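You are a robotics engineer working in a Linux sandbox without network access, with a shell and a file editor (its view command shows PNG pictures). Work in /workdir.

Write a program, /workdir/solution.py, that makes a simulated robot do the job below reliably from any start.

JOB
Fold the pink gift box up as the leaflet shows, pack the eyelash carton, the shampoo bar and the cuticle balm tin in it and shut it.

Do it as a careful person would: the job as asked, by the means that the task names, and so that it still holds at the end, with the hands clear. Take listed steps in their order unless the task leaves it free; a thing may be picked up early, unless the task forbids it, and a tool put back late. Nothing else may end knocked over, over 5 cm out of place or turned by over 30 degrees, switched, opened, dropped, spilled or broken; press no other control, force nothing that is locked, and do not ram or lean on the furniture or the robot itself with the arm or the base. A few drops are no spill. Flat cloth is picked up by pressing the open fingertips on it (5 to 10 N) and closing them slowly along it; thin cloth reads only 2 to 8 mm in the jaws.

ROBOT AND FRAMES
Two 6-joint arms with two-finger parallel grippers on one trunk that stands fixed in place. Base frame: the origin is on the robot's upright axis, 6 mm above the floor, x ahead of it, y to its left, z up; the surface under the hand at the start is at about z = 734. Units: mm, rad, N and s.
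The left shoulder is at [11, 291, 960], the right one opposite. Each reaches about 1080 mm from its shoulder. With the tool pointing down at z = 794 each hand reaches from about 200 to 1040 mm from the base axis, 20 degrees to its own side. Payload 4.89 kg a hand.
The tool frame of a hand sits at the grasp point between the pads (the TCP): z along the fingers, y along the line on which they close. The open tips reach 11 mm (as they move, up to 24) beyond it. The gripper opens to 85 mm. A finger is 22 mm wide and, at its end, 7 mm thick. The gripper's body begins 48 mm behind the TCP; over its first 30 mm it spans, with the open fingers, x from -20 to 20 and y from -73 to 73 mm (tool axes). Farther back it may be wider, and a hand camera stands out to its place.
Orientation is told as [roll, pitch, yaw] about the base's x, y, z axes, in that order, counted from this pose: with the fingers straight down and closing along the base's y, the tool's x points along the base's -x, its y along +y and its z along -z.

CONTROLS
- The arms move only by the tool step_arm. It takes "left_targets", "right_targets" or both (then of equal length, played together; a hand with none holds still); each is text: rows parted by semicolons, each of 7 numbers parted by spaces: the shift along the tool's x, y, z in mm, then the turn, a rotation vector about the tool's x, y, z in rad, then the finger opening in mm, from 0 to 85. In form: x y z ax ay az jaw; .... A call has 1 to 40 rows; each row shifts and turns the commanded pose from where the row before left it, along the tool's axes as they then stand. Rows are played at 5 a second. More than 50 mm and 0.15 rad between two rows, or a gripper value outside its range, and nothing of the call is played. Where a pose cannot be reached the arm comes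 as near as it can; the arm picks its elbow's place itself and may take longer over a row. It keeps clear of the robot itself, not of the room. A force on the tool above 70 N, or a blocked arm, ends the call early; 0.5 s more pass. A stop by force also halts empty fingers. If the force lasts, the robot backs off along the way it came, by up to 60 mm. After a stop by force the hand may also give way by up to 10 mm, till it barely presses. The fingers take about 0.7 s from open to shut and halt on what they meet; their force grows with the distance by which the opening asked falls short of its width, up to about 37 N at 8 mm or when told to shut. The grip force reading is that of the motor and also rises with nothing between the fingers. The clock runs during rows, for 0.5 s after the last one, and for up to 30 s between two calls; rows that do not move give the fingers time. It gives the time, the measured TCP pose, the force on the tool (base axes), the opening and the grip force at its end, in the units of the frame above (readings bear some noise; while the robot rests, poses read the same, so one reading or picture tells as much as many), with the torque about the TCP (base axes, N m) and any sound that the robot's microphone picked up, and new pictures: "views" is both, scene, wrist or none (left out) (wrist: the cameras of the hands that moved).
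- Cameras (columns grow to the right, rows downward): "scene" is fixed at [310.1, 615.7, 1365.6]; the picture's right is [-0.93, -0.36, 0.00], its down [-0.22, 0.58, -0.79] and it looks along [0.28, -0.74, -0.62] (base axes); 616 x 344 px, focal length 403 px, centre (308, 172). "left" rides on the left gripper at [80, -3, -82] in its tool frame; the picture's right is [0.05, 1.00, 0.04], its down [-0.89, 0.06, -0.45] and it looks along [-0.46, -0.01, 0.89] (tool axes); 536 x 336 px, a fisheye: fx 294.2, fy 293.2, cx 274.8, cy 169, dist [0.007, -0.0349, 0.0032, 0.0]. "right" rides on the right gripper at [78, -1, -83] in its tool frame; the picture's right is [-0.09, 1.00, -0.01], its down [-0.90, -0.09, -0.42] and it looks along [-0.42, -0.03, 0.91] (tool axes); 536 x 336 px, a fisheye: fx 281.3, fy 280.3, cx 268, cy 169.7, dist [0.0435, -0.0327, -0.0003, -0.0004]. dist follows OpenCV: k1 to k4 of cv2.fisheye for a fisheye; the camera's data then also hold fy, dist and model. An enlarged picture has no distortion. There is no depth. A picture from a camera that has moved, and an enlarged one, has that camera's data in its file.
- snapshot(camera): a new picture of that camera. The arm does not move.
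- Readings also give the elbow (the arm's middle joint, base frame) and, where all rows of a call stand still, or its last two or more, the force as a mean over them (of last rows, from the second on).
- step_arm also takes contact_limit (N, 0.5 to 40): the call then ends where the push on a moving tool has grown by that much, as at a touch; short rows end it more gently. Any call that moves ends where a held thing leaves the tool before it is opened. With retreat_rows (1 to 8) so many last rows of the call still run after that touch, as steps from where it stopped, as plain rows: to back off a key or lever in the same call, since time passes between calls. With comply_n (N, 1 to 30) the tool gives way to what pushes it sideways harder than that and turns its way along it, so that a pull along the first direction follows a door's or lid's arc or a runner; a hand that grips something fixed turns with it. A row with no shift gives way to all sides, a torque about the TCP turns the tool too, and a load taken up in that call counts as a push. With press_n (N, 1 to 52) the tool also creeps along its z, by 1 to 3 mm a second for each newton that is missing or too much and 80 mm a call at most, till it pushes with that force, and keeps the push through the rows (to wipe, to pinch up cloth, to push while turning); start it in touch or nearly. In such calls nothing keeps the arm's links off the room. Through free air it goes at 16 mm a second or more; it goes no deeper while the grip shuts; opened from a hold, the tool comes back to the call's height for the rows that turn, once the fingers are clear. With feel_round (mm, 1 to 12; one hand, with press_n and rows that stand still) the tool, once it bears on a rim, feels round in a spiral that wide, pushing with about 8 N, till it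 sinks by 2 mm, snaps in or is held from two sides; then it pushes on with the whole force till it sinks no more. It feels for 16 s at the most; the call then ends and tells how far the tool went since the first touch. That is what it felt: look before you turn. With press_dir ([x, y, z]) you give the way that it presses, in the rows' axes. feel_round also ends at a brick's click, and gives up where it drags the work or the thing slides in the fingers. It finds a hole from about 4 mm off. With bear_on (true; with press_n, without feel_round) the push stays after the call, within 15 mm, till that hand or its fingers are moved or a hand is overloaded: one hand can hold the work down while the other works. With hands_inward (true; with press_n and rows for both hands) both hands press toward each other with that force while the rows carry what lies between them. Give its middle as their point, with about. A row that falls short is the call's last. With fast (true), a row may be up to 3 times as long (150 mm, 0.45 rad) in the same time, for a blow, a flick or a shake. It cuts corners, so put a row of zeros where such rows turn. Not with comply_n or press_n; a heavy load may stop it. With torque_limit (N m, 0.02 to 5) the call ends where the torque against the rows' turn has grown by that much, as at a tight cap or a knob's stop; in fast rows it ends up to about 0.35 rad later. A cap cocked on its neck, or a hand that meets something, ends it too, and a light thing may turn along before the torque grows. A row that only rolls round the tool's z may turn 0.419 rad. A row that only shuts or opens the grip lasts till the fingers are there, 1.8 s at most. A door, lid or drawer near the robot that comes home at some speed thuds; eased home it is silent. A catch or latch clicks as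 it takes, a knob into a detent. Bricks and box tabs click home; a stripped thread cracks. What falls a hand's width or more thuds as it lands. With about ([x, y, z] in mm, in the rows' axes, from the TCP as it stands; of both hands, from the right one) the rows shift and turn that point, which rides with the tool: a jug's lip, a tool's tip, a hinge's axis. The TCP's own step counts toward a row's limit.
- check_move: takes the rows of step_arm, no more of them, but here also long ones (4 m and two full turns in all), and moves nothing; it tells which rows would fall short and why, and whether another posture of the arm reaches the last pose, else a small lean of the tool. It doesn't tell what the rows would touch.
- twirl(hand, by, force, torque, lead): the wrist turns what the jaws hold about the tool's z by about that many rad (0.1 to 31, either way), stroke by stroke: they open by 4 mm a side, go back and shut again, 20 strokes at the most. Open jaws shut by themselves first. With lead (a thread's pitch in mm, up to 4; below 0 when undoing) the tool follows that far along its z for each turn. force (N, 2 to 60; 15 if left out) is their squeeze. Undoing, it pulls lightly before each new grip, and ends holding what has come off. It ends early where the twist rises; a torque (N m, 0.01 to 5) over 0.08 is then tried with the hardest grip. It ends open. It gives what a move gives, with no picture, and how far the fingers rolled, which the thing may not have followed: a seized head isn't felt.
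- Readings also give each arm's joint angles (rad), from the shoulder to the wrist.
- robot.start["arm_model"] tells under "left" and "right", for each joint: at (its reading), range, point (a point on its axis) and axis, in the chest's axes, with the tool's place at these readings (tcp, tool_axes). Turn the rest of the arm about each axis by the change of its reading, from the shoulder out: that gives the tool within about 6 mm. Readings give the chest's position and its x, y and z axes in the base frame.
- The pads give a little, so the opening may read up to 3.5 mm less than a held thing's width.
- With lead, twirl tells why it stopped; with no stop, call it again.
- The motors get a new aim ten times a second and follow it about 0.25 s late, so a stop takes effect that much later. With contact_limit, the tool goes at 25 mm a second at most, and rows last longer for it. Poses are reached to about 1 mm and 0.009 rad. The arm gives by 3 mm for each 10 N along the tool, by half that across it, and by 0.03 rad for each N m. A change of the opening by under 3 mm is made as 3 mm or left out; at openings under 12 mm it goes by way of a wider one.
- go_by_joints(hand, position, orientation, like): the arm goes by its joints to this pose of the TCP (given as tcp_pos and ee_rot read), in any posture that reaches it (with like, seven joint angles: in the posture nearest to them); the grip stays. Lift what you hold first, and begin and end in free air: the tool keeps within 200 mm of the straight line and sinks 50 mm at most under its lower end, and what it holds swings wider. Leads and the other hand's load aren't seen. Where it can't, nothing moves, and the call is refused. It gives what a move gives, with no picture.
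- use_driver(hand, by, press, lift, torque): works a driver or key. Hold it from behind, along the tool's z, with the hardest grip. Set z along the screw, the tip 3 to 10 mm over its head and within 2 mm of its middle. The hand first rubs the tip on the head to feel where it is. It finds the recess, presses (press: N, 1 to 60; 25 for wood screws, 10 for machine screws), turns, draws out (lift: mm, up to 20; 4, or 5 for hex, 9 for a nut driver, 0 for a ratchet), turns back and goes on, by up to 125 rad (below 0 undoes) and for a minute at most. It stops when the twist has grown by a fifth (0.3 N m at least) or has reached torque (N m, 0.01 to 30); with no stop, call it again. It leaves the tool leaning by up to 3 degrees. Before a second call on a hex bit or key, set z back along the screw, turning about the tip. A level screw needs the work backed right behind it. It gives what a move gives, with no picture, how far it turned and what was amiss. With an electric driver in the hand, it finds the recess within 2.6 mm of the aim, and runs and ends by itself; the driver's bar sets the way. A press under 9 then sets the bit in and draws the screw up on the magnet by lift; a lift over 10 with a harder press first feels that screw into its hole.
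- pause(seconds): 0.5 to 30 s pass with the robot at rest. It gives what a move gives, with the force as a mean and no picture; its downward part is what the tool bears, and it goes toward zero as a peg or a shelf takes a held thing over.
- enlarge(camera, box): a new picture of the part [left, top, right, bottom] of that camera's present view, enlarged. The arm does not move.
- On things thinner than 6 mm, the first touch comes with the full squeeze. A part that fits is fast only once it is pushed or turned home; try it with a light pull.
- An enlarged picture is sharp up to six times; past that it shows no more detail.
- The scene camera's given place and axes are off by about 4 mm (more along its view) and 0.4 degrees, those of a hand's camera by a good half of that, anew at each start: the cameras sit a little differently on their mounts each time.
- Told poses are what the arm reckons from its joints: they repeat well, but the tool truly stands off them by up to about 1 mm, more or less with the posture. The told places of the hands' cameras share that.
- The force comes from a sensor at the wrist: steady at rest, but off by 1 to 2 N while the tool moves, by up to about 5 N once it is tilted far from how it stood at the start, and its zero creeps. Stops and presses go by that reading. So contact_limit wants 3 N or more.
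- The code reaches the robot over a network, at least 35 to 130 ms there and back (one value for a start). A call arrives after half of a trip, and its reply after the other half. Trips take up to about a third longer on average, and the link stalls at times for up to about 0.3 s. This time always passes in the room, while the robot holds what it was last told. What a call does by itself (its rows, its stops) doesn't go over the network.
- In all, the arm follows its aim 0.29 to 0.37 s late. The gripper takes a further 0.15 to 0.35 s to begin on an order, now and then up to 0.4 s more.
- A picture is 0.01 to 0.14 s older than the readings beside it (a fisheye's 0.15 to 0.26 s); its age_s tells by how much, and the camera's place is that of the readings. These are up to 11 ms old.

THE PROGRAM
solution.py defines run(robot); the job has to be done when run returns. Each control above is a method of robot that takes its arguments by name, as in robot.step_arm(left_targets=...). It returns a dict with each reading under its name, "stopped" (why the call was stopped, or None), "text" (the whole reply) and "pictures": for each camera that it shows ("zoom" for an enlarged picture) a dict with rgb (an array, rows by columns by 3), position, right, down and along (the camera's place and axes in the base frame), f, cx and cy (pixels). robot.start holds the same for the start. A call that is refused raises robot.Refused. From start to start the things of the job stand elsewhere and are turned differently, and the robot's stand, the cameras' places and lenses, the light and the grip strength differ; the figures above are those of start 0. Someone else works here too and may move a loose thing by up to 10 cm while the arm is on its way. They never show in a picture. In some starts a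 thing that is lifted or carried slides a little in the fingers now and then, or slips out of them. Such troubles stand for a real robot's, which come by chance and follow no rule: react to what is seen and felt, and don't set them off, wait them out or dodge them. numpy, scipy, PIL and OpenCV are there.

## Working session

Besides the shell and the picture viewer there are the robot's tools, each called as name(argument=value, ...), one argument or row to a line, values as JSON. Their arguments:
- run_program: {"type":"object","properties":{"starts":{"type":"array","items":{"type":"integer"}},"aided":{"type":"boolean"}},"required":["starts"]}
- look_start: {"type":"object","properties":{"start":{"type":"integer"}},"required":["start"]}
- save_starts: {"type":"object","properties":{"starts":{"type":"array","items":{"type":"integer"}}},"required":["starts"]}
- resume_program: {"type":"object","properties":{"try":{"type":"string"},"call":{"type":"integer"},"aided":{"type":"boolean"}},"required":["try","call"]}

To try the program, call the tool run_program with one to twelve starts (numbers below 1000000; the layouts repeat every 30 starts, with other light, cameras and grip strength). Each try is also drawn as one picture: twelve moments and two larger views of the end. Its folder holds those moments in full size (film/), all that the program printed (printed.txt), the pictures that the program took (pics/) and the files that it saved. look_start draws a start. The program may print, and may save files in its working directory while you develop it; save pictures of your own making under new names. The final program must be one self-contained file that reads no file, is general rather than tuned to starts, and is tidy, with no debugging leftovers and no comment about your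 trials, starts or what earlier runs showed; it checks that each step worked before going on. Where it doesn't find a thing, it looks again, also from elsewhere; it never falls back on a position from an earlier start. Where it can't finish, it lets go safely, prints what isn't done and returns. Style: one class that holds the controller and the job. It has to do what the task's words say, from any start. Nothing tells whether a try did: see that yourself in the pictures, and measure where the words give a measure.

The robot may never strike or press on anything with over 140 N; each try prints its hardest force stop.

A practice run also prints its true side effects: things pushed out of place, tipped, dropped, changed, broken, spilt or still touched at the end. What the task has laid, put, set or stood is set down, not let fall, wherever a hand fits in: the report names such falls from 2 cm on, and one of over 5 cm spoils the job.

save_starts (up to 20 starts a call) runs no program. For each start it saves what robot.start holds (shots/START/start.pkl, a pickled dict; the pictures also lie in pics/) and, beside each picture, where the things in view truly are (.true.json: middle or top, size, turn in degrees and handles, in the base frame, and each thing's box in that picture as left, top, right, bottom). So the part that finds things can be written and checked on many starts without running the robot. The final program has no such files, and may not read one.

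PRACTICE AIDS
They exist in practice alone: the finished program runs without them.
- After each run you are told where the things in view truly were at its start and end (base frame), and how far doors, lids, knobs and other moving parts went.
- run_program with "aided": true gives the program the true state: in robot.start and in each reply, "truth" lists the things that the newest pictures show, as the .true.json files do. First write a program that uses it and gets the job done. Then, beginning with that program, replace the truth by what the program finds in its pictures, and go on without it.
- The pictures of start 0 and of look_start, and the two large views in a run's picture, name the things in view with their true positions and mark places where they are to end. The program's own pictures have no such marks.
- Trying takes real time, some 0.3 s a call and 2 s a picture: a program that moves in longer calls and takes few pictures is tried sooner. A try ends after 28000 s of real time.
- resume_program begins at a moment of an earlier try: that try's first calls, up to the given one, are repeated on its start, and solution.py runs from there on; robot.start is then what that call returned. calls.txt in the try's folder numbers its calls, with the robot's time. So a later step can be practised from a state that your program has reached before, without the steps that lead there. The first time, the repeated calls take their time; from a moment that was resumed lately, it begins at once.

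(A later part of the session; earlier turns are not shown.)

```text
truly, at the start (base frame, mm): pink gift box middle [721.0, 281.0, 747.0], turned -87.0 degrees; eyelash carton middle [769.0, -182.0, 759.0], turned -27.0 degrees; pink gift box inside top [725.0, 281.0, 749.0], turned -87.0 degrees; shampoo bar middle [821.0, -122.0, 761.0], turned -173.0 degrees; cuticle balm tin middle [880.0, -56.0, 760.0], turned -49.0 degrees; pink gift box front wall middle [638.0, 277.0, 747.0], turned to 0.0 degrees (shut 90.0, open 0.0); pink gift box left front ear middle [634.0, 390.0, 747.0], turned to -0.0 degrees (shut 90.0, open 0.0); pink gift box left outer wall middle [715.0, 404.0, 747.0], turned to -0.0 degrees (shut 90.0, open 0.0); pink gift box right front ear middle [645.0, 163.0, 747.0], turned to -0.0 degrees (shut 90.0, open 0.0); pink gift box left wall top middle [714.0, 436.0, 747.0], turned to 0.0 degrees (shut 90.0, open 0.0); pink gift box left inner wall middle [712.0, 469.0, 747.0], turned to 0.0 degrees (shut 90.0, open 0.0); pink gift box right outer wall middle [727.0, 158.0, 747.0], turned to -0.0 degrees (shut 90.0, open 0.0); pink gift box back wall middle [805.0, 285.0, 747.0], turned to -0.0 degrees (shut 90.0, open 0.0); pink gift box left back ear middle [798.0, 398.0, 747.0], turned to 0.0 degrees (shut 90.0, open 0.0); pink gift box right wall top middle [729.0, 125.0, 747.0], turned to 0.0 degrees (shut 90.0, open 0.0); gift goods board middle [812.0, -119.0, 749.0], turned 137.0 degrees
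truly, at the end (base frame, mm): pink gift box middle [732.0, 283.0, 747.0], turned -92.0 degrees; eyelash carton middle [741.0, 295.0, 756.0], turned 85.0 degrees; pink gift box inside top [736.0, 282.0, 749.0], turned -92.0 degrees; shampoo bar middle [731.0, 257.0, 774.0], turned 175.0 degrees; cuticle balm tin middle [739.0, 315.0, 772.0], turned -21.0 degrees; pink gift box left wall top middle [734.0, 373.0, 806.0], turned to 93.5 degrees (shut 90.0, open 0.0); pink gift box right wall top middle [729.0, 192.0, 806.0], turned to 92.6 degrees (shut 90.0, open 0.0); pink gift box left front ear middle [704.0, 374.0, 776.0], turned to 89.5 degrees (shut 90.0, open 0.0); pink gift box right front ear middle [698.0, 193.0, 776.0], turned to 89.5 degrees (shut 90.0, open 0.0); pink gift box left outer wall middle [735.0, 376.0, 777.0], turned to 89.5 degrees (shut 90.0, open 0.0); pink gift box right outer wall middle [729.0, 189.0, 777.0], turned to 89.5 degrees (shut 90.0, open 0.0); pink gift box left inner wall middle [734.0, 369.0, 777.0], turned to 85.8 degrees (shut 90.0, open 0.0); pink gift box right inner wall middle [729.0, 196.0, 777.0], turned to 86.7 degrees (shut 90.0, open 0.0); pink gift box left lid wing middle [735.0, 363.0, 782.0], turned to 93.9 degrees (shut 90.0, open 0.0); pink gift box right lid wing middle [730.0, 202.0, 782.0], turned to 93.9 degrees (shut 90.0, open 0.0); pink gift box left back ear middle [764.0, 372.0, 775.0], turned to 89.5 degrees (shut 90.0, open 0.0)
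truly, parts that move: pink gift box front wall turns from 90 (shut) to 0 (open) degrees: 0 at the start, 0 to 148 on the way, 89.2 at the end; pink gift box left front ear turns from 90 (shut) to 0 (open) degrees: -0 at the start, -32.2 to 152.7 on the way, 89.5 at the end; pink gift box left outer wall turns from 90 (shut) to 0 (open) degrees: -0 at the start, -0 to 90.4 on the way, 89.5 at the end; pink gift box right front ear turns from 90 (shut) to 0 (open) degrees: -0 at the start, -32.2 to 152.3 on the way, 89.5 at the end; pink gift box left wall top turns from 90 (shut) to 0 (open) degrees: 0 at the start, -0.5 to 98.5 on the way, 93.5 at the end; pink gift box left inner wall turns from 90 (shut) to 0 (open) degrees: 0 at the start, 0 to 109.4 on the way, 85.8 at the end; pink gift box right outer wall turns from 90 (shut) to 0 (open) degrees: -0 at the start, -0 to 90.5 on the way, 89.5 at the end; pink gift box back wall turns from 90 (shut) to 0 (open) degrees: -0 at the start, -0 to 146.3 on the way, 91.1 at the end
The box is folded, packed and shut.

start 29: the program ran to its end; ended at 953 s after 494 calls; force stops 0; side effects: none; picture: runs/065_start29/film.png
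truly, at the start (base frame, mm): pink gift box middle [668.0, -26.0, 734.0], turned -91.0 degrees; eyelash carton middle [532.0, -505.0, 746.0], turned -33.0 degrees; pink gift box inside top [672.0, -26.0, 735.0], turned -91.0 degrees; shampoo bar middle [606.0, -449.0, 748.0], turned -69.0 degrees; cuticle balm tin middle [671.0, -437.0, 747.0], turned 165.0 degrees; pink gift box front wall middle [585.0, -24.0, 734.0], turned to 0.0 degrees (shut 90.0, open 0.0); pink gift box left front ear middle [589.0, 89.0, 734.0], turned to -0.0 degrees (shut 90.0, open 0.0); pink gift box left outer wall middle [671.0, 97.0, 734.0], turned to -0.0 degrees (shut 90.0, open 0.0); pink gift box right front ear middle [584.0, -138.0, 734.0], turned to -0.0 degrees (shut 90.0, open 0.0); pink gift box left wall top middle [672.0, 129.0, 734.0], turned to 0.0 degrees (shut 90.0, open 0.0); pink gift box back wall middle [752.0, -28.0, 734.0], turned to -0.0 degrees (shut 90.0, open 0.0); pink gift box right outer wall middle [665.0, -149.0, 734.0], turned to -0.0 degrees (shut 90.0, open 0.0); pink gift box left back ear middle [753.0, 85.0, 734.0], turned to 0.0 degrees (shut 90.0, open 0.0); pink gift box left inner wall middle [673.0, 162.0, 734.0], turned to 0.0 degrees (shut 90.0, open 0.0); pink gift box right wall top middle [665.0, -182.0, 734.0], turned to 0.0 degrees (shut 90.0, open 0.0); pink gift box right back ear middle [748.0, -142.0, 734.0], turned to 0.0 degrees (shut 90.0, open 0.0)
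truly, at the end (base frame, mm): pink gift box middle [682.0, -33.0, 734.0], turned -86.0 degrees; eyelash carton middle [681.0, -34.0, 743.0], turned 93.0 degrees; pink gift box inside top [686.0, -33.0, 735.0], turned -86.0 degrees; shampoo bar middle [684.0, -56.0, 761.0], turned 4.0 degrees; cuticle balm tin middle [685.0, 0.0, 760.0], turned -134.0 degrees; pink gift box right wall top middle [688.0, -123.0, 793.0], turned to 93.5 degrees (shut 90.0, open 0.0); pink gift box left wall top middle [676.0, 57.0, 793.0], turned to 91.9 degrees (shut 90.0, open 0.0); pink gift box right front ear middle [658.0, -125.0, 762.0], turned to 89.5 degrees (shut 90.0, open 0.0); pink gift box left front ear middle [645.0, 55.0, 762.0], turned to 89.5 degrees (shut 90.0, open 0.0); pink gift box right outer wall middle [688.0, -126.0, 763.0], turned to 89.5 degrees (shut 90.0, open 0.0); pink gift box left outer wall middle [676.0, 60.0, 763.0], turned to 89.5 degrees (shut 90.0, open 0.0); pink gift box right inner wall middle [688.0, -119.0, 763.0], turned to 85.8 degrees (shut 90.0, open 0.0); pink gift box right lid wing middle [688.0, -114.0, 769.0], turned to 92.6 degrees (shut 90.0, open 0.0); pink gift box left inner wall middle [676.0, 53.0, 763.0], turned to 87.4 degrees (shut 90.0, open 0.0); pink gift box left lid wing middle [677.0, 48.0, 769.0], turned to 91.8 degrees (shut 90.0, open 0.0); pink gift box right back ear middle [718.0, -121.0, 761.0], turned to 89.5 degrees (shut 90.0, open 0.0)
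truly, parts that move: pink gift box front wall turns from 90 (shut) to 0 (open) degrees: 0 at the start, 0 to 148.8 on the way, 89.3 at the end; pink gift box left front ear turns from 90 (shut) to 0 (open) degrees: -0 at the start, -35.8 to 153.3 on the way, 89.5 at the end; pink gift box left outer wall turns from 90 (shut) to 0 (open) degrees: -0 at the start, -0 to 90.5 on the way, 89.5 at the end; pink gift box right front ear turns from 90 (shut) to 0 (open) degrees: -0 at the start, -35.8 to 153.8 on the way, 89.5 at the end; pink gift box left wall top turns from 90 (shut) to 0 (open) degrees: 0 at the start, -0.3 to 93.5 on the way, 91.9 at the end; pink gift box back wall turns from 90 (shut) to 0 (open) degrees: -0 at the start, -0 to 146 on the way, 91 at the end; pink gift box right outer wall turns from 90 (shut) to 0 (open) degrees: -0 at the start, -0 to 90.5 on the way, 89.5 at the end; pink gift box left back ear turns from 90 (shut) to 0 (open) degrees: 0 at the start, -26.5 to 149.2 on the way, 89.5 at the end
The box is folded, packed and shut.
```

View /workdir/runs/065_start25/film.png

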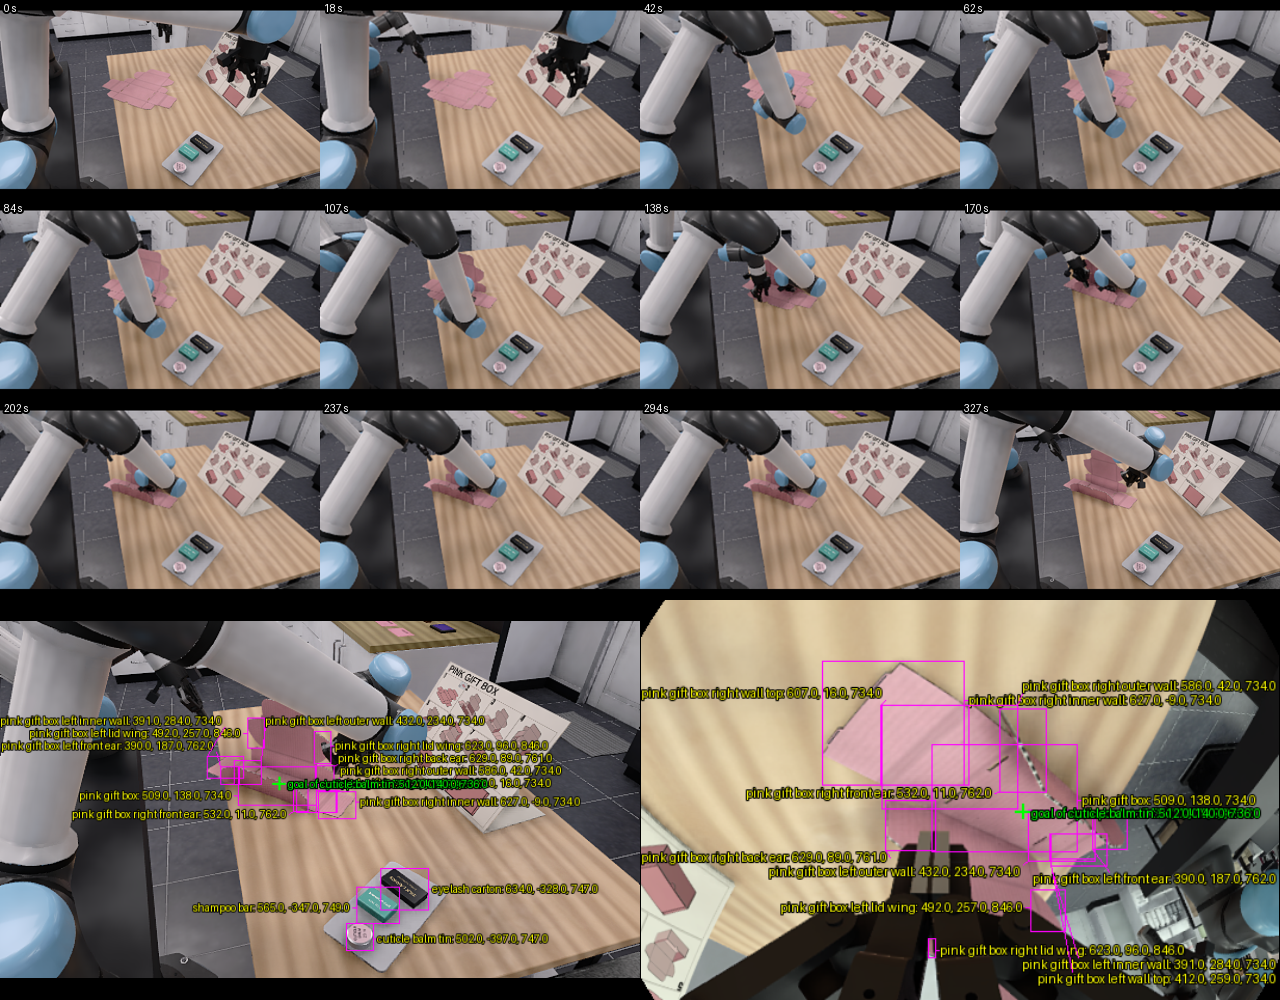

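```bash
cd /workdir; ls runs/065_start25 runs/065_start25/film; sed -n 60,135p runs/065_start25/calls.txt | cut -c1-260
```

```text
runs/065_start25:
calls.txt
film
film.png
pics
printed.txt
solution.py

runs/065_start25/film:
00_0s.png
01_18s.png
02_42s.png
03_62s.png
04_84s.png
05_107s.png
06_138s.png
07_170s.png
08_202s.png
09_237s.png
10_294s.png
11_327s.png
60 110.7 s pause
61 110.8 s enlarge
62 114.2 s step_arm
63 117.3 s step_arm
64 118.2 s step_arm
65 119.1 s step_arm
66 120.0 s step_arm
67 122.9 s step_arm
68 124.5 s step_arm
69 125.6 s step_arm
70 126.7 s step_arm
71 129.3 s step_arm
72 130.4 s pause
73 130.4 s enlarge
74 132.6 s step_arm
75 133.6 s pause
76 133.7 s enlarge
77 136.6 s step_arm
78 137.7 s step_arm
79 139.7 s step_arm
80 140.6 s step_arm
81 143.4 s step_arm
82 144.4 s step_arm
83 151.9 s step_arm
84 153.8 s step_arm
85 157.0 s step_arm
86 158.1 s pause
87 158.2 s enlarge
88 160.3 s step_arm
89 161.4 s pause
90 161.4 s enlarge
91 165.9 s step_arm
92 170.2 s step_arm
93 176.8 s pause
94 179.9 s step_arm
95 181.8 s step_arm
96 182.9 s pause
97 183.0 s enlarge
98 185.1 s step_arm
99 186.2 s pause
100 186.2 s enlarge
101 188.9 s step_arm
102 189.8 s step_arm
103 190.7 s step_arm
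104 191.6 s step_arm
105 192.5 s step_arm
106 193.5 s step_arm
107 194.4 s step_arm
108 195.3 s step_arm
109 201.9 s pause
110 202.8 s step_arm
111 203.7 s step_arm
112 204.6 s step_arm
113 205.5 s step_arm
114 206.4 s step_arm
115 207.4 s step_arm
116 208.3 s step_arm
117 209.2 s step_arm
118 210.1 s step_arm
119 211.0 s step_arm
120 212.0 s step_arm
121 212.9 s step_arm
122 219.5 s pause
123 220.5 s step_arm
124 221.4 s step_arm
125 222.4 s step_arm
126 223.3 s step_arm
127 225.2 s step_arm
128 226.3 s pause
129 226.4 s enlarge
130 228.5 s step_arm
131 229.6 s pause
132 229.6 s enlarge
133 232.6 s step_arm
134 233.5 s step_arm
135 234.4 s step_arm
```

```bash
cd /workdir && cat src/z_dev.py mk.sh t_full.py res.sh pr.sh; cat reach.py
```

```text
import pickle
np.set_printoptions(suppress=True,precision=1,linewidth=220)
I=lambda v:'('+','.join('%d'%round(x) for x in v)+')'
KEY={'fw':('wall',-1),'bw':('wall',1),'l':'lid','tf':'tuck'}
for _c,_s in(('l',1),('r',-1)):
    KEY.update({_c+'fe':('ear',_s,-1),_c+'be':('ear',_s,1),_c+'ow':('outer',_s),_c+'wt':('top',_s),_c+'iw':('inner',_s),_c+'lw':('wing',_s)})
AB={v:k for k,v in KEY.items()}
_spot=spot
import builtins
LOUD=[False];LAST=[0];HEADS=set()
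def print(*a,**k):
    with open('log.txt','a') as f: builtins.print(*a,**k,file=f)
    if LOUD[0] or str(a[0])[:8] in('The box ','Stopped:'): builtins.print(*a,**k)
def spot(item,pictures,span):
    r=LAST[0]=_spot(item,pictures,span);print('spot%d=%.2f'%(span,r[1]),end=' ');return r
class Log(GiftBoxJob):
    """prints truth beside the estimates and saves the pictures; changes nothing"""
    trace=False
    def __init__(s,robot):
        s.T={};s.n=0;s.fresh=set();s.old={};s.tag='blank';super().__init__(robot);s.n=-1;s.note(robot.start)
    def note(s,r):
        s.n+=1
        if r.get('truth'): s.fresh=set()
        for t in r.get('truth') or []:
            n=t['name'].replace('pink gift box ','')
            if 'now' in t: n=''.join(w[0] for w in n.split())
            s.T[n]=t;s.fresh.add(n)
        if s.n and 'left_tcp_pos' in r:
            odd=[re.sub(r'the readings.*|the commanded.*','',l)[:130] for l in r['text'].split('\n') if (':' not in l[:28] or 'heard' in l) and 'allow a turn' not in l and 'picture' not in l and 'as much as was asked' not in l and l.strip()]
            for l in r['text'].split('\n'):
                hd=re.sub(r'[-\d.]+','',l)[:16]
                if hd not in HEADS: HEADS.add(hd);open('heads.txt','a').write('%d %s\n'%(s.n,l[:200]))
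            if odd: print('\n  ![%d]'%s.n,re.sub(r'out of reach, approached.*?: row \d+ |the arm would |the readings.*|the commanded.*',r'',' + '.join(odd)),s.where())
        return super().note(r)
    def where(s):
        import sys
        f=sys._getframe(2)
        while f.f_code.co_name in('play','go','wait','note'): f=f.f_back
        return '@%s+%d'%(f.f_code.co_name,f.f_lineno-f.f_code.co_firstlineno)
    def picture(s,h):
        p=super().picture(h)
        pickle.dump(dict(p,smooth=None,rgb=cv2.imencode('.png',p['rgb'])[1],truth=dict(s.T),fresh=s.fresh,known={k:v for k,v in s.known.items() if not callable(v)},tag=s.tag),open('v%03d.pkl'%s.n,'wb'))
        return p
    def changes(s):
        new={n:t['now'] for n,t in sorted(s.T.items()) if 'now' in t and abs(t['now']-s.old.get(n,0))>2.5};s.old.update(new)
        return new
    def st(s,tag=''):
        for c in ['scene']+[HAND[h] for h in HAND if h not in s.pinned][:1]: s.note(s.robot.snapshot(camera=c))
        d=s.to_box(1,np.array(s.T['pink gift box']['centre']))[:2]
        print('<%s %s%s>'%(tag,' '.join('%s=%.0f'%q for q in s.changes().items()),(' box'+I(d) if abs(d).max()>3 else '')))
    def side(s,h,tag=''):
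        s.note(s.robot.snapshot(camera='scene'));s.note(s.robot.snapshot(camera=HAND[h]));c=HAND[h][0]
        print('%s w%.1f f%.0f F%s'%(tag,s.width(h),s.reading[HAND[h]+'_finger_force'],I(s.force(h))),*('%.1f%s'%(s.T[c+n]['now'],'?'*(c+n not in s.fresh)) for n in('ow','wt','iw')))
    def go(s,h,*a,**k):
        r=super().go(h,*a,**k)
        if s.trace: s.st('%d tip%s F%s w%.0f'%(s.n,I(s.tip(h)),I(s.force(h)),s.width(h)))
        return r
    def report(s,keys=()):
        ch=s.changes();b=s.T.get('pink gift box');k=s.known
        e=[k['x']-b['centre'][0],k['y']-b['centre'][1],wrapped(k['yaw']-b['yaw']-90)] if b else [0]
        names=[AB[a] for a in keys if s.known[a]>0 or a=='lid']
        print('[%d]'%s.n,('ERR'+I(e)+' ')*(np.abs(e).max()>2).item()+' '.join(['%s=%.0f/%.0f'%(n,k[KEY[n]],s.T.get(n,{}).get('now',np.nan)) for n in names]+['%s/%.0f'%q for q in ch.items() if q[0] not in names]),end='\n' if keys else ' ')
        pickle.dump({a:{k:v for k,v in getattr(s,a).items() if not callable(v)} for a in('known','aim','jaw','pinned','way_out')}|{'hints':s.hints},open('k%03d.pkl'%s.n,'wb'))
    def find_blank(s):
        super().find_blank();s.report();print('z %.1f'%(s.known['z']+1.4-s.T['pink gift box']['centre'][2]) if s.T else '')
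    def inspect(s,h,*steps):
        s.tag={k:v for st in steps for k,v in st.items()};super().inspect(h,*steps);s.report(s.tag)
    def look_at_box(s,h,az=(0,50)):
        if az!=(0,50): print('RELOOK',end=' ')
        return super().look_at_box(h,az)
    def lock_side(s,h):
        super().lock_side(h);print('' if s.clicks==2 else 'NOLOCK ',end='')
    def find_item(s,h,kind):
        s.tag=kind['name'];print('\n'+s.tag[:7],end=' ');it=super().find_item(h,kind);t=s.T.get(s.tag)
        if not it: print('NOTFOUND',end=' ')
        elif t: print('[%d] err'%s.n,np.array([it['x']-t['centre'][0],it['y']-t['centre'][1],wrapped(it['heading']-t['yaw'],180)*(not it['round']),it['width']-t['size'][1]]),end=' ')
        return it
    def pick(s,h,item):
        r=super().pick(h,item);print('pick %s w%.1f f%.1f'%(r or 'FAILED',s.width(h)-item['width'],s.reading[HAND[h]+'_finger_force']),end=' ');return r
    def overhang(s,h,item):
        s.tag='held '+item['name'];o=super().overhang(h,item);t=s.T.get(item['name']);p,R=s.pose(h);tip=p+R[:,2]*tip_length(s.width(h))
        pickle.dump((p,R,s.width(h),{k:v for k,v in item.items() if not callable(v)}),open('h%03d.pkl'%s.n,'wb'))
        print('over%.0f'%o,t and '/%.0f,z%.0f'%((t['centre']-tip)@unit(R[:,0]*[-1,-1,0]),t['foot_top_z'][0]-tip[2]),end=' ');return o
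    def let_go(s,h):
        print('\n   at',I(s.tip(h)),'F',I(s.force(h)),end=' ');super().let_go(h)
    def put(s,*a,**k):
        r=super().put(*a,**k);print('' if r else 'PUTFAILED ',end='');return r
    def seen_in_box(s,h,item,*a):
        s.tag='in '+item['name'];r=super().seen_in_box(h,item,*a);t=s.T.get(item['name'])
        print('in' if r else 'NOTIN',I(s.to_box(1,place_of(LAST[0][0]))[:2]),t and (I(s.to_box(1,np.array(t['centre']))),int(wrapped(t['yaw']-s.known['yaw'],180)),t['tilt']),end=' ');return r
    def resume(s,blob):
        LOUD[0]=True
        for a,v in pickle.loads(blob).items():
            if a=='hints': s.hints=v
            else: getattr(s,a).update(v)
        s.note(s.robot.snapshot(camera='scene'));s.changes()
#!/bin/bash
cd /workdir; cat src/[a-y]_*.py src/z_dev.py "$@" > solution.py; python3 -m py_compile solution.py
def run(robot):
    Log(robot).run()
#!/bin/bash
# res.sh try call : builds solution.py from t.py (def go(d)) with the state saved at that call
cd /workdir; python3 - "$1" "$2" <<'P'
import sys
open('/tmp/res.py','w').write(open('t.py').read()+'\ndef run(robot):\n    d=D(robot);d.resume(%r);main(d)\n'%open('runs/%s/k%03d.pkl'%(sys.argv[1],int(sys.argv[2])),'rb').read())
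P
./mk.sh /tmp/res.py
#!/bin/bash
# pr.sh run [regex] : only the odd parts of the logs
R='!\[[0-9]+\].{0,75}|NOLOCK|RELOOK|NOTIN|NOTFOUND|PUTFAILED|pick FAILED.{0,12}|Stopped.{0,60}'
for d in /workdir/runs/${1}_*; do echo -n "$(basename $d): "; grep -oE "${2:-$R}" $d/log.txt | sed 's/ hand): the held thing left the tool;/ lt/; s/stopped in //; s/(left/L/; s/(right/R/' | grep -vE 'lt  @(lock_side|shut_lid)|click, click @lock' | uniq | tr '\n' ' ' | cut -c1-${3:-900} | tr -d '\n'; echo; done
"""offline: play the whole job on a fake robot for each layout; report the auto-lean per stage and rows out of reach"""
import numpy as np,sys,io,contextlib,pickle,inspect
from tr import truth
import solution as S
from scipy.spatial.transform import Rotation
SKIP={'go','play','at','reachable','shifted','pose','edge','fork','push','inner','front','both','on_lid','gripping','<genexpr>','<lambda>','<listcomp>','feel_table','bear_on_edge','press','look_at','stage','carry'}
def stage():
    f=sys._getframe(1)
    while f.f_code.co_name in SKIP: f=f.f_back
    return f.f_code.co_name
def spheres(h,p,R,jaw):
    base=np.array([60,420.*h,960]);w=p-242*R[:,2]-base;sw=S.bearing(*w[:2])+h*np.degrees(np.arcsin(min(1,133/np.hypot(*w[:2]))))
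    u=np.array([S.cos(sw),S.sin(sw),0]);n=np.array([-u[1],u[0],0]);link=S.unit(np.cross(R[:,2],n));w2=w-100*link;w1=w2+127*h*n
    d=np.hypot(w1@u,w1[2]);el=np.arctan2(w1[2],w1@u)+np.arccos(np.clip((425**2+d*d-392**2)/(850*d),-1,1));e=425*(np.cos(el)*u+[0,0,np.sin(el)]);m=-h*n;t=p-base
    caps=[(138*m,e+138*m,55),(e+140*m,e,58),(e,w1,40),(w1,w2,42),(w2-20*link,w,42),(w-20*R[:,2],t-100*R[:,2],42),(t+R@[0,55,-70],t+R@[0,-55,-70],20),(t+R@[80,0,-100],t+R@[-40,0,-100],20)]
    caps+=[(t+R@[0,k*50,-60],t+R@[0,k*(jaw/2+5),10],12) for k in(1,-1)]
    return np.vstack([np.c_[np.linspace(a,b,int(np.linalg.norm(a-b)/25)+2)+base,np.full((int(np.linalg.norm(a-b)/25)+2,2),[r,i])] for i,(a,b,r) in enumerate(caps)])
NM='up elb fore w1 w2 w3 kn cam f f'.split()
def gap(A,B):
    D=np.linalg.norm(A[:,None,:3]-B[None,:,:3],axis=2)-A[:,None,3]-B[None,:,3]+500*((A[:,None,4]>4)&(B[None,:,4]>4));i,j=np.unravel_index(D.argmin(),D.shape)
    return D[i,j],NM[int(A[i,4])]+'/'+NM[int(B[j,4])]
class Fake(S.GiftBoxJob):
    def __init__(s,lay,i=0):
        class R: start=pickle.load(open(f'shots/{i}/start.pkl','rb'));Refused=KeyError
        super().__init__(R);s.tilt={};s.short={};s.rows=0;s.gap={};s.lay=lay;s.held=False;s.trail=[]
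    def reachable(s,h,p,rot,*a):
        r=super().reachable(h,p,rot,*a);k=stage()+S.HAND[h][0].upper();s.tilt[k]=max(s.tilt.get(k,0),np.degrees(Rotation.from_matrix(rot.T@r[1]).magnitude()));return r
    def play(s,h,rows,**k):
        other=spheres(-h,*s.aim[-h],s.jaw[-h]);k=stage()+S.HAND[h][0].upper()
        for p,R,j in rows[::-1][::2]:
            me=spheres(h,p,R,j);s.gap[k]=min(s.gap.get(k,(999,'')),gap(me,other));s.trail.append((k,me))
            sp,ro=s.posture(h,p,R);s.rows+=1
            if sp<2 or abs(ro)>174 or sp>600: s.short[k]=(int(sp),int(ro))
        s.aim[h]=rows[-1][:2];s.jaw[h]=rows[-1][2];return dict(stopped=None,text='')
    def wait(s,t):pass
    def picture(s,h):pass
    def pose(s,h):return s.aim[h] if hasattr(s,'aim') else super().pose(h)
    def width(s,h):return s.jaw[h] if hasattr(s,'jaw') else 85
    def force(s,h):return np.zeros(3)
    def holds(s,h):return h in s.pinned
    def press(s,h,way,push): s.go(h,*way);s.way_out[h]=way[::-1];s.go(h,s.shifted(h,(0,0,-10)));s.pinned[h]=1
    def feel_table(s,h,f,pad): s.go(h,f(0));return 0
    def inspect(s,h,*steps):
        s.look_at_box(h)
        for e in steps: s.known.update(e)
    def find_blank(s):
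        s.known.update(zip(('x','y','z','yaw'),s.lay[0]))
        for h in S.HAND:
            t=s.to_base(h,(50,0,0))
            for a,sl in((-30,40),(30,20),(90,40)): s.look_at(h,t,s.easiest_heading(h,t)-h*a,sl,400)
            s.stand_aside(h)
    def grips(s,h):return s.held
    def lock_side(s,h): super().lock_side(h);return True
    def pick(s,h,it): s.held=True;return super().pick(h,it)
    def let_go(s,h): s.held=False;super().let_go(h)
    def overhang(s,*a): return 0
def fake(lay,i=0):
    f=Fake(lay,i)
    def spot(it,P,span):
        if span==60: return {**it,**dict(zip('xyz',f.to_base(-1,(12,37,3))))},2
        return {**it,**dict(zip(('x','y','heading'),lay[1][it['name']]))},2
    S.spot=spot;S.fit=lambda a,*b:a;S.is_seen=lambda *a:True;S.print=lambda *a:None if a[0][0]=='T' else print(*a)
    f.run();return f
def layout(i):
    t=truth(i);b=t['pink gift box']
    return (*b['centre'],b['yaw']+90),{n:(*t[n]['centre'][:2],t[n]['yaw']) for n in('eyelash carton','shampoo bar','cuticle balm tin')}
def line(f,lim=(45,20)):
    return ' '.join('%s:%d'%q for q in f.tilt.items() if q[1]>8)+' '+str(f.short or '')+'| '+' '.join('%s:%d(%s)'%(k,*v) for k,v in f.gap.items() if v[0]<(lim[0] if 'up' in v[1] or 'elb' in v[1] else lim[1]))
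if __name__=='__main__':
    for i in map(int,sys.argv[1:] or range(20)):
        l=layout(i);print(i,S.I(np.array(l[0])[[0,1,3]]),line(fake(l,i)))
```

```bash
cd /workdir && ./mk.sh t_full.py && echo built
```

```text
built
```

run_program(
  starts=[25,20],
  aided=true,
)

```text
start 25: the program ran to its end; ended at 326 s after 201 calls; force stops 0; side effects: none; picture: runs/066_start25/film.png
truly, at the start (base frame, mm): pink gift box middle [505.0, 137.0, 734.0], turned -50.0 degrees; eyelash carton middle [634.0, -328.0, 747.0], turned 109.0 degrees; pink gift box inside top [508.0, 139.0, 736.0], turned -50.0 degrees; shampoo bar middle [565.0, -347.0, 749.0], turned -66.0 degrees; cuticle balm tin middle [502.0, -397.0, 747.0], turned 67.0 degrees; pink gift box right lid wing middle [699.0, 165.0, 734.0], turned to 0.0 degrees (shut 90.0, open 0.0); pink gift box right back ear middle [641.0, 103.0, 734.0], turned to 0.0 degrees (shut 90.0, open 0.0); pink gift box lid middle [631.0, 244.0, 734.0], turned to -0.0 degrees (shut 90.0, open 0.0); pink gift box back wall middle [569.0, 191.0, 734.0], turned to -0.0 degrees (shut 90.0, open 0.0); pink gift box tuck flap middle [691.0, 295.0, 734.0], turned to -0.0 degrees (shut 90.0, open 0.0); pink gift box right outer wall middle [585.0, 43.0, 734.0], turned to -0.0 degrees (shut 90.0, open 0.0); pink gift box right wall top middle [606.0, 18.0, 734.0], turned to 0.0 degrees (shut 90.0, open 0.0); pink gift box right inner wall middle [627.0, -7.0, 734.0], turned to 0.0 degrees (shut 90.0, open 0.0); gift goods board middle [582.0, -358.0, 736.0], turned -63.0 degrees; pink gift box left lid wing middle [564.0, 323.0, 734.0], turned to 0.0 degrees (shut 90.0, open 0.0); pink gift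 box left back ear middle [494.0, 277.0, 734.0], turned to 0.0 degrees (shut 90.0, open 0.0)
truly, at the end (base frame, mm): pink gift box middle [510.0, 138.0, 734.0], turned -52.0 degrees; eyelash carton middle [634.0, -328.0, 747.0], turned 109.0 degrees; pink gift box inside top [513.0, 141.0, 736.0], turned -52.0 degrees; shampoo bar middle [565.0, -347.0, 749.0], turned -66.0 degrees; cuticle balm tin middle [502.0, -397.0, 747.0], turned 67.0 degrees; pink gift box left lid wing middle [494.0, 257.0, 846.0], turned to 1.3 degrees (shut 90.0, open 0.0); pink gift box right lid wing middle [623.0, 95.0, 846.0], turned to 0.0 degrees (shut 90.0, open 0.0); pink gift box right front ear middle [532.0, 11.0, 762.0], turned to -13.7 degrees (shut 90.0, open 0.0); pink gift box right inner wall middle [627.0, -9.0, 734.0], turned to -0.0 degrees (shut 90.0, open 0.0); pink gift box right wall top middle [607.0, 16.0, 734.0], turned to 0.0 degrees (shut 90.0, open 0.0); pink gift box left front ear middle [392.0, 189.0, 762.0], turned to -13.7 degrees (shut 90.0, open 0.0); pink gift box right outer wall middle [586.0, 42.0, 734.0], turned to 0.0 degrees (shut 90.0, open 0.0); pink gift box left inner wall middle [393.0, 286.0, 734.0], turned to 0.0 degrees (shut 90.0, open 0.0); pink gift box left wall top middle [413.0, 260.0, 734.0], turned to -0.0 degrees (shut 90.0, open 0.0); pink gift box right back ear middle [630.0, 89.0, 761.0], turned to -13.0 degrees (shut 90.0, open 0.0); pink gift box left outer wall middle [434.0, 235.0, 734.0], turned to 0.0 degrees (shut 90.0, open 0.0)
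truly, parts that move: pink gift box right lid wing turns from 90 (shut) to 0 (open) degrees: 0 at the start, 0 to 0 on the way, 0 at the end; pink gift box right back ear turns from 90 (shut) to 0 (open) degrees: 0 at the start, -28.8 to 0 on the way, -13 at the end; pink gift box lid turns from 90 (shut) to 0 (open) degrees: -0 at the start, -3.3 to 47.8 on the way, 8.5 at the end; pink gift box back wall turns from 90 (shut) to 0 (open) degrees: -0 at the start, -0 to 147.2 on the way, 82.1 at the end; pink gift box tuck flap turns from 90 (shut) to 0 (open) degrees: -0 at the start, -0.3 to -0 on the way, -0.3 at the end; pink gift box right outer wall turns from 90 (shut) to 0 (open) degrees: -0 at the start, -0 to 0.1 on the way, 0 at the end; pink gift box right wall top turns from 90 (shut) to 0 (open) degrees: 0 at the start, 0 to 0 on the way, 0 at the end; pink gift box right inner wall turns from 90 (shut) to 0 (open) degrees: 0 at the start, 0 to 0 on the way, -0 at the end
Stopped: an ear did not stay folded. Not done: folding the ears in; locking the side walls; folding the lid's wings and tuck flap; packing the goods; shutting the box.

start 20: the program ran to its end; ended at 469 s after 222 calls; force stops 0; side effects: none; picture: runs/066_start20/film.png
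truly, at the start (base frame, mm): pink gift box middle [496.0, 231.0, 750.0], turned -133.0 degrees; eyelash carton middle [592.0, -210.0, 763.0], turned -55.0 degrees; pink gift box inside top [499.0, 229.0, 752.0], turned -133.0 degrees; shampoo bar middle [661.0, -170.0, 764.0], turned -150.0 degrees; cuticle balm tin middle [731.0, -139.0, 763.0], turned 103.0 degrees; pink gift box left inner wall middle [624.0, 369.0, 750.0], turned to 0.0 degrees (shut 90.0, open 0.0); pink gift box left wall top middle [602.0, 345.0, 750.0], turned to 0.0 degrees (shut 90.0, open 0.0); pink gift box left outer wall middle [580.0, 321.0, 750.0], turned to -0.0 degrees (shut 90.0, open 0.0); pink gift box left back ear middle [633.0, 258.0, 750.0], turned to 0.0 degrees (shut 90.0, open 0.0); pink gift box left front ear middle [513.0, 370.0, 750.0], turned to -0.0 degrees (shut 90.0, open 0.0); pink gift box left lid wing middle [688.0, 194.0, 750.0], turned to 0.0 degrees (shut 90.0, open 0.0); gift goods board middle [671.0, -184.0, 752.0], turned 122.0 degrees; pink gift box back wall middle [557.0, 174.0, 750.0], turned to -0.0 degrees (shut 90.0, open 0.0); pink gift box front wall middle [435.0, 288.0, 750.0], turned to 0.0 degrees (shut 90.0, open 0.0); pink gift box lid middle [617.0, 118.0, 750.0], turned to -0.0 degrees (shut 90.0, open 0.0); gift box leaflet middle [928.0, 205.0, 881.0], turned -77.0 degrees
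truly, at the end (base frame, mm): pink gift box middle [502.0, 231.0, 750.0], turned -134.0 degrees; eyelash carton middle [592.0, -210.0, 763.0], turned -55.0 degrees; pink gift box inside top [504.0, 228.0, 752.0], turned -134.0 degrees; shampoo bar middle [661.0, -170.0, 764.0], turned -150.0 degrees; cuticle balm tin middle [731.0, -139.0, 763.0], turned 103.0 degrees; pink gift box left inner wall middle [611.0, 343.0, 820.0], turned to 14.1 degrees (shut 90.0, open 0.0); pink gift box left wall top middle [599.0, 330.0, 793.0], turned to 1.3 degrees (shut 90.0, open 0.0); pink gift box right lid wing middle [467.0, 120.0, 862.0], turned to 1.4 degrees (shut 90.0, open 0.0); pink gift box left lid wing middle [612.0, 268.0, 862.0], turned to 0.0 degrees (shut 90.0, open 0.0); pink gift box right inner wall middle [370.0, 96.0, 750.0], turned to 0.1 degrees (shut 90.0, open 0.0); pink gift box right wall top middle [393.0, 119.0, 750.0], turned to -0.1 degrees (shut 90.0, open 0.0); pink gift box left outer wall middle [582.0, 313.0, 770.0], turned to 43.1 degrees (shut 90.0, open 0.0); pink gift box right front ear middle [417.0, 188.0, 779.0], turned to 89.5 degrees (shut 90.0, open 0.0); pink gift box left front ear middle [543.0, 317.0, 779.0], turned to 89.1 degrees (shut 90.0, open 0.0); pink gift box right outer wall middle [416.0, 143.0, 750.0], turned to 0.0 degrees (shut 90.0, open 0.0); pink gift box right back ear middle [461.0, 143.0, 780.0], turned to 87.8 degrees (shut 90.0, open 0.0)
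truly, parts that move: pink gift box left inner wall turns from 90 (shut) to 0 (open) degrees: 0 at the start, 0 to 34.8 on the way, 14.1 at the end; pink gift box left wall top turns from 90 (shut) to 0 (open) degrees: 0 at the start, -0.2 to 11.9 on the way, 1.3 at the end; pink gift box left outer wall turns from 90 (shut) to 0 (open) degrees: -0 at the start, -0 to 90.5 on the way, 43.1 at the end; pink gift box left back ear turns from 90 (shut) to 0 (open) degrees: 0 at the start, -27.9 to 152.9 on the way, 89.4 at the end; pink gift box left front ear turns from 90 (shut) to 0 (open) degrees: -0 at the start, -48 to 151.7 on the way, 89.1 at the end; pink gift box left lid wing turns from 90 (shut) to 0 (open) degrees: 0 at the start, 0 to 0 on the way, 0 at the end; pink gift box back wall turns from 90 (shut) to 0 (open) degrees: -0 at the start, -0 to 146.8 on the way, 86.4 at the end; pink gift box front wall turns from 90 (shut) to 0 (open) degrees: 0 at the start, 0 to 151.9 on the way, 89.2 at the end
Stopped: the card did not stay folded. Not done: locking the side walls; folding the lid's wings and tuck flap; packing the goods; shutting the box.
```

```bash
cd /workdir && cut -c1-230 runs/066_start25/log.txt | grep -v '^$' | head -30; echo; echo ======; cut -c1-230 runs/066_start20/log.txt | grep -v '^$' | head -60; cat runs/066_start25/heads.txt | cut -c1-250 | tail -12
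```

```text
  ![10] left hand (row 14: meet the robot's body; short by 15.0 mm an @stand_aside+5
  ![11] left hand (row 1: meet the robot's body; short by 18.0 mm and  @stand_aside+5
  ![12] left hand (row 1: meet the robot's body; short by 18.0 mm and  @stand_aside+5
  ![13] left hand (row 1: meet the robot's body; short by 18.0 mm and  @stand_aside+5
[23]  z 0.1
  ![25] left hand (row 1: meet the robot's body; short by 17.0 mm and  @stand_aside+5
  ![26] left hand (row 1: meet the robot's body; short by 17.0 mm and  @stand_aside+5
  ![27] left hand (row 1: meet the robot's body; short by 17.0 mm and  @stand_aside+5
  ![28] left hand (row 1: meet the robot's body; short by 17.0 mm and  @stand_aside+5
[37]  
  ![52] left hand (row 5: meet the robot's body; short by 18.0 mm and  @stand_aside+5
  ![53] left hand (row 1: meet the robot's body; short by 25.0 mm and  @stand_aside+5
  ![54] left hand (row 1: meet the robot's body; short by 25.0 mm and  @stand_aside+5
  ![55] left hand (row 1: meet the robot's body; short by 25.0 mm and  @stand_aside+5
[61] bw=86/86 l=8/8 lbe/-13 rbe/-13
  ![63] left hand (row 4: meet the robot's body; short by 4.0 mm and 0 @stand_aside+5
  ![64] left hand (row 1: meet the robot's body; short by 17.0 mm and  @stand_aside+5
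  ![65] left hand (row 1: meet the robot's body; short by 17.0 mm and  @stand_aside+5
  ![66] left hand (row 1: meet the robot's body; short by 17.0 mm and  @stand_aside+5
[76] bw/82 [90] fw=18/19
[100] fw=87/86 lfe/-14 rfe/-14
  ![101] left hand (row 7: meet the robot's body; short by 12.0 mm and  @fold_ear+9
  ![102] left hand (row 1: meet the robot's body; short by 16.0 mm and  @fold_ear+9
  ![103] left hand (row 1: meet the robot's body; short by 16.0 mm and  @fold_ear+9
  ![104] left hand (row 1: meet the robot's body; short by 16.0 mm and  @fold_ear+9
  ![105] left hand (row 1: meet the robot's body; short by 8.0 mm and 0 @fold_ear+11
  ![106] left hand (row 1: meet the robot's body; short by 8.0 mm and 0 @fold_ear+11
  ![107] left hand (row 1: meet the robot's body; short by 8.0 mm and 0 @fold_ear+11
  ![108] left hand (row 1: meet the robot's body; short by 8.0 mm and 0 @fold_ear+11
  ![110] left hand (row 1: meet the robot's body; short by 14.0 mm and  @fold_ear+14

======
[20]  z -0.9
[31]  [52] bw=86/86 l=9/8 lbe/-12 rbe/-12
[65] bw/82 [78] fw=19/20
[88] fw=88/89 lfe/-24 rfe/-24
[102] lbe=89/90 lfe=88/89 fw/84
[113]  [127] rbe=87/88 rfe=88/90
[138]  [154] low=43/43 liw=17/14
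[165]  [187] riw=3/0 bw/86 fw/89
[203] riw=3/0
[220] riw=2/0
Stopped: the card did not stay folded. Not done: locking the side walls; folding the lid's wings and tuck flap; packing the goods; shutting the box.
1 right_gripper_width: 85.2
1 right_finger_force: 0.1
1 right_joint angles: [-0.176, 0.3, 0.0, 1.459, 1.758, 1.571, -0.176]
1 right_elbow: [185.0, -434.9, 1365.9]
1 left joints allow a turn about the tool's z of: [3.491, -2.443]
1 chest position: [-0.1, 0.0, 959.8]
1 chest axes: [[1.0, 0.0001, 0.0], [-0.0001, 1.0, 0.0], [0.0, 0.0, 1.0]]
2 left_mean force: [0.26, 0.54, -0.4]
2 right_mean force: [-0.07, 1.12, -0.95]
10 left hand out of reach, approached as far as the arm can: row 14 (row 14: the arm would meet the robot's body; short by 15.0 mm and 0.105 rad)
14 right joints allow a turn about the tool's z of: [2.443, -3.491]
40 stopped in row 7 (left hand): the force on the tool changed by as much as was asked; the commanded pose now lies on the row's line, as far along as the tool got
```

```bash
cd /workdir; cat tr.py; ls shots | tr '\n' ' '
```

```text
import json,sys,glob
def truth(s):
    d={}
    for f in sorted(glob.glob(f'/workdir/shots/{s}/pics/*.true.json')):
        for t in json.load(open(f))['things']:
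            d[t['name']]=t
    return d
if __name__=='__main__':
    for s in sys.argv[1:]:
        for k,t in sorted(truth(s).items()):
            print({a:b for a,b in t.items() if a!='box'})
0 1 10 11 12 13 14 15 16 17 18 19 2 3 30 31 32 33 34 35 36 37 38 39 4 40 41 42 43 44 45 46 47 48 49 5 6 7 8 9 
```

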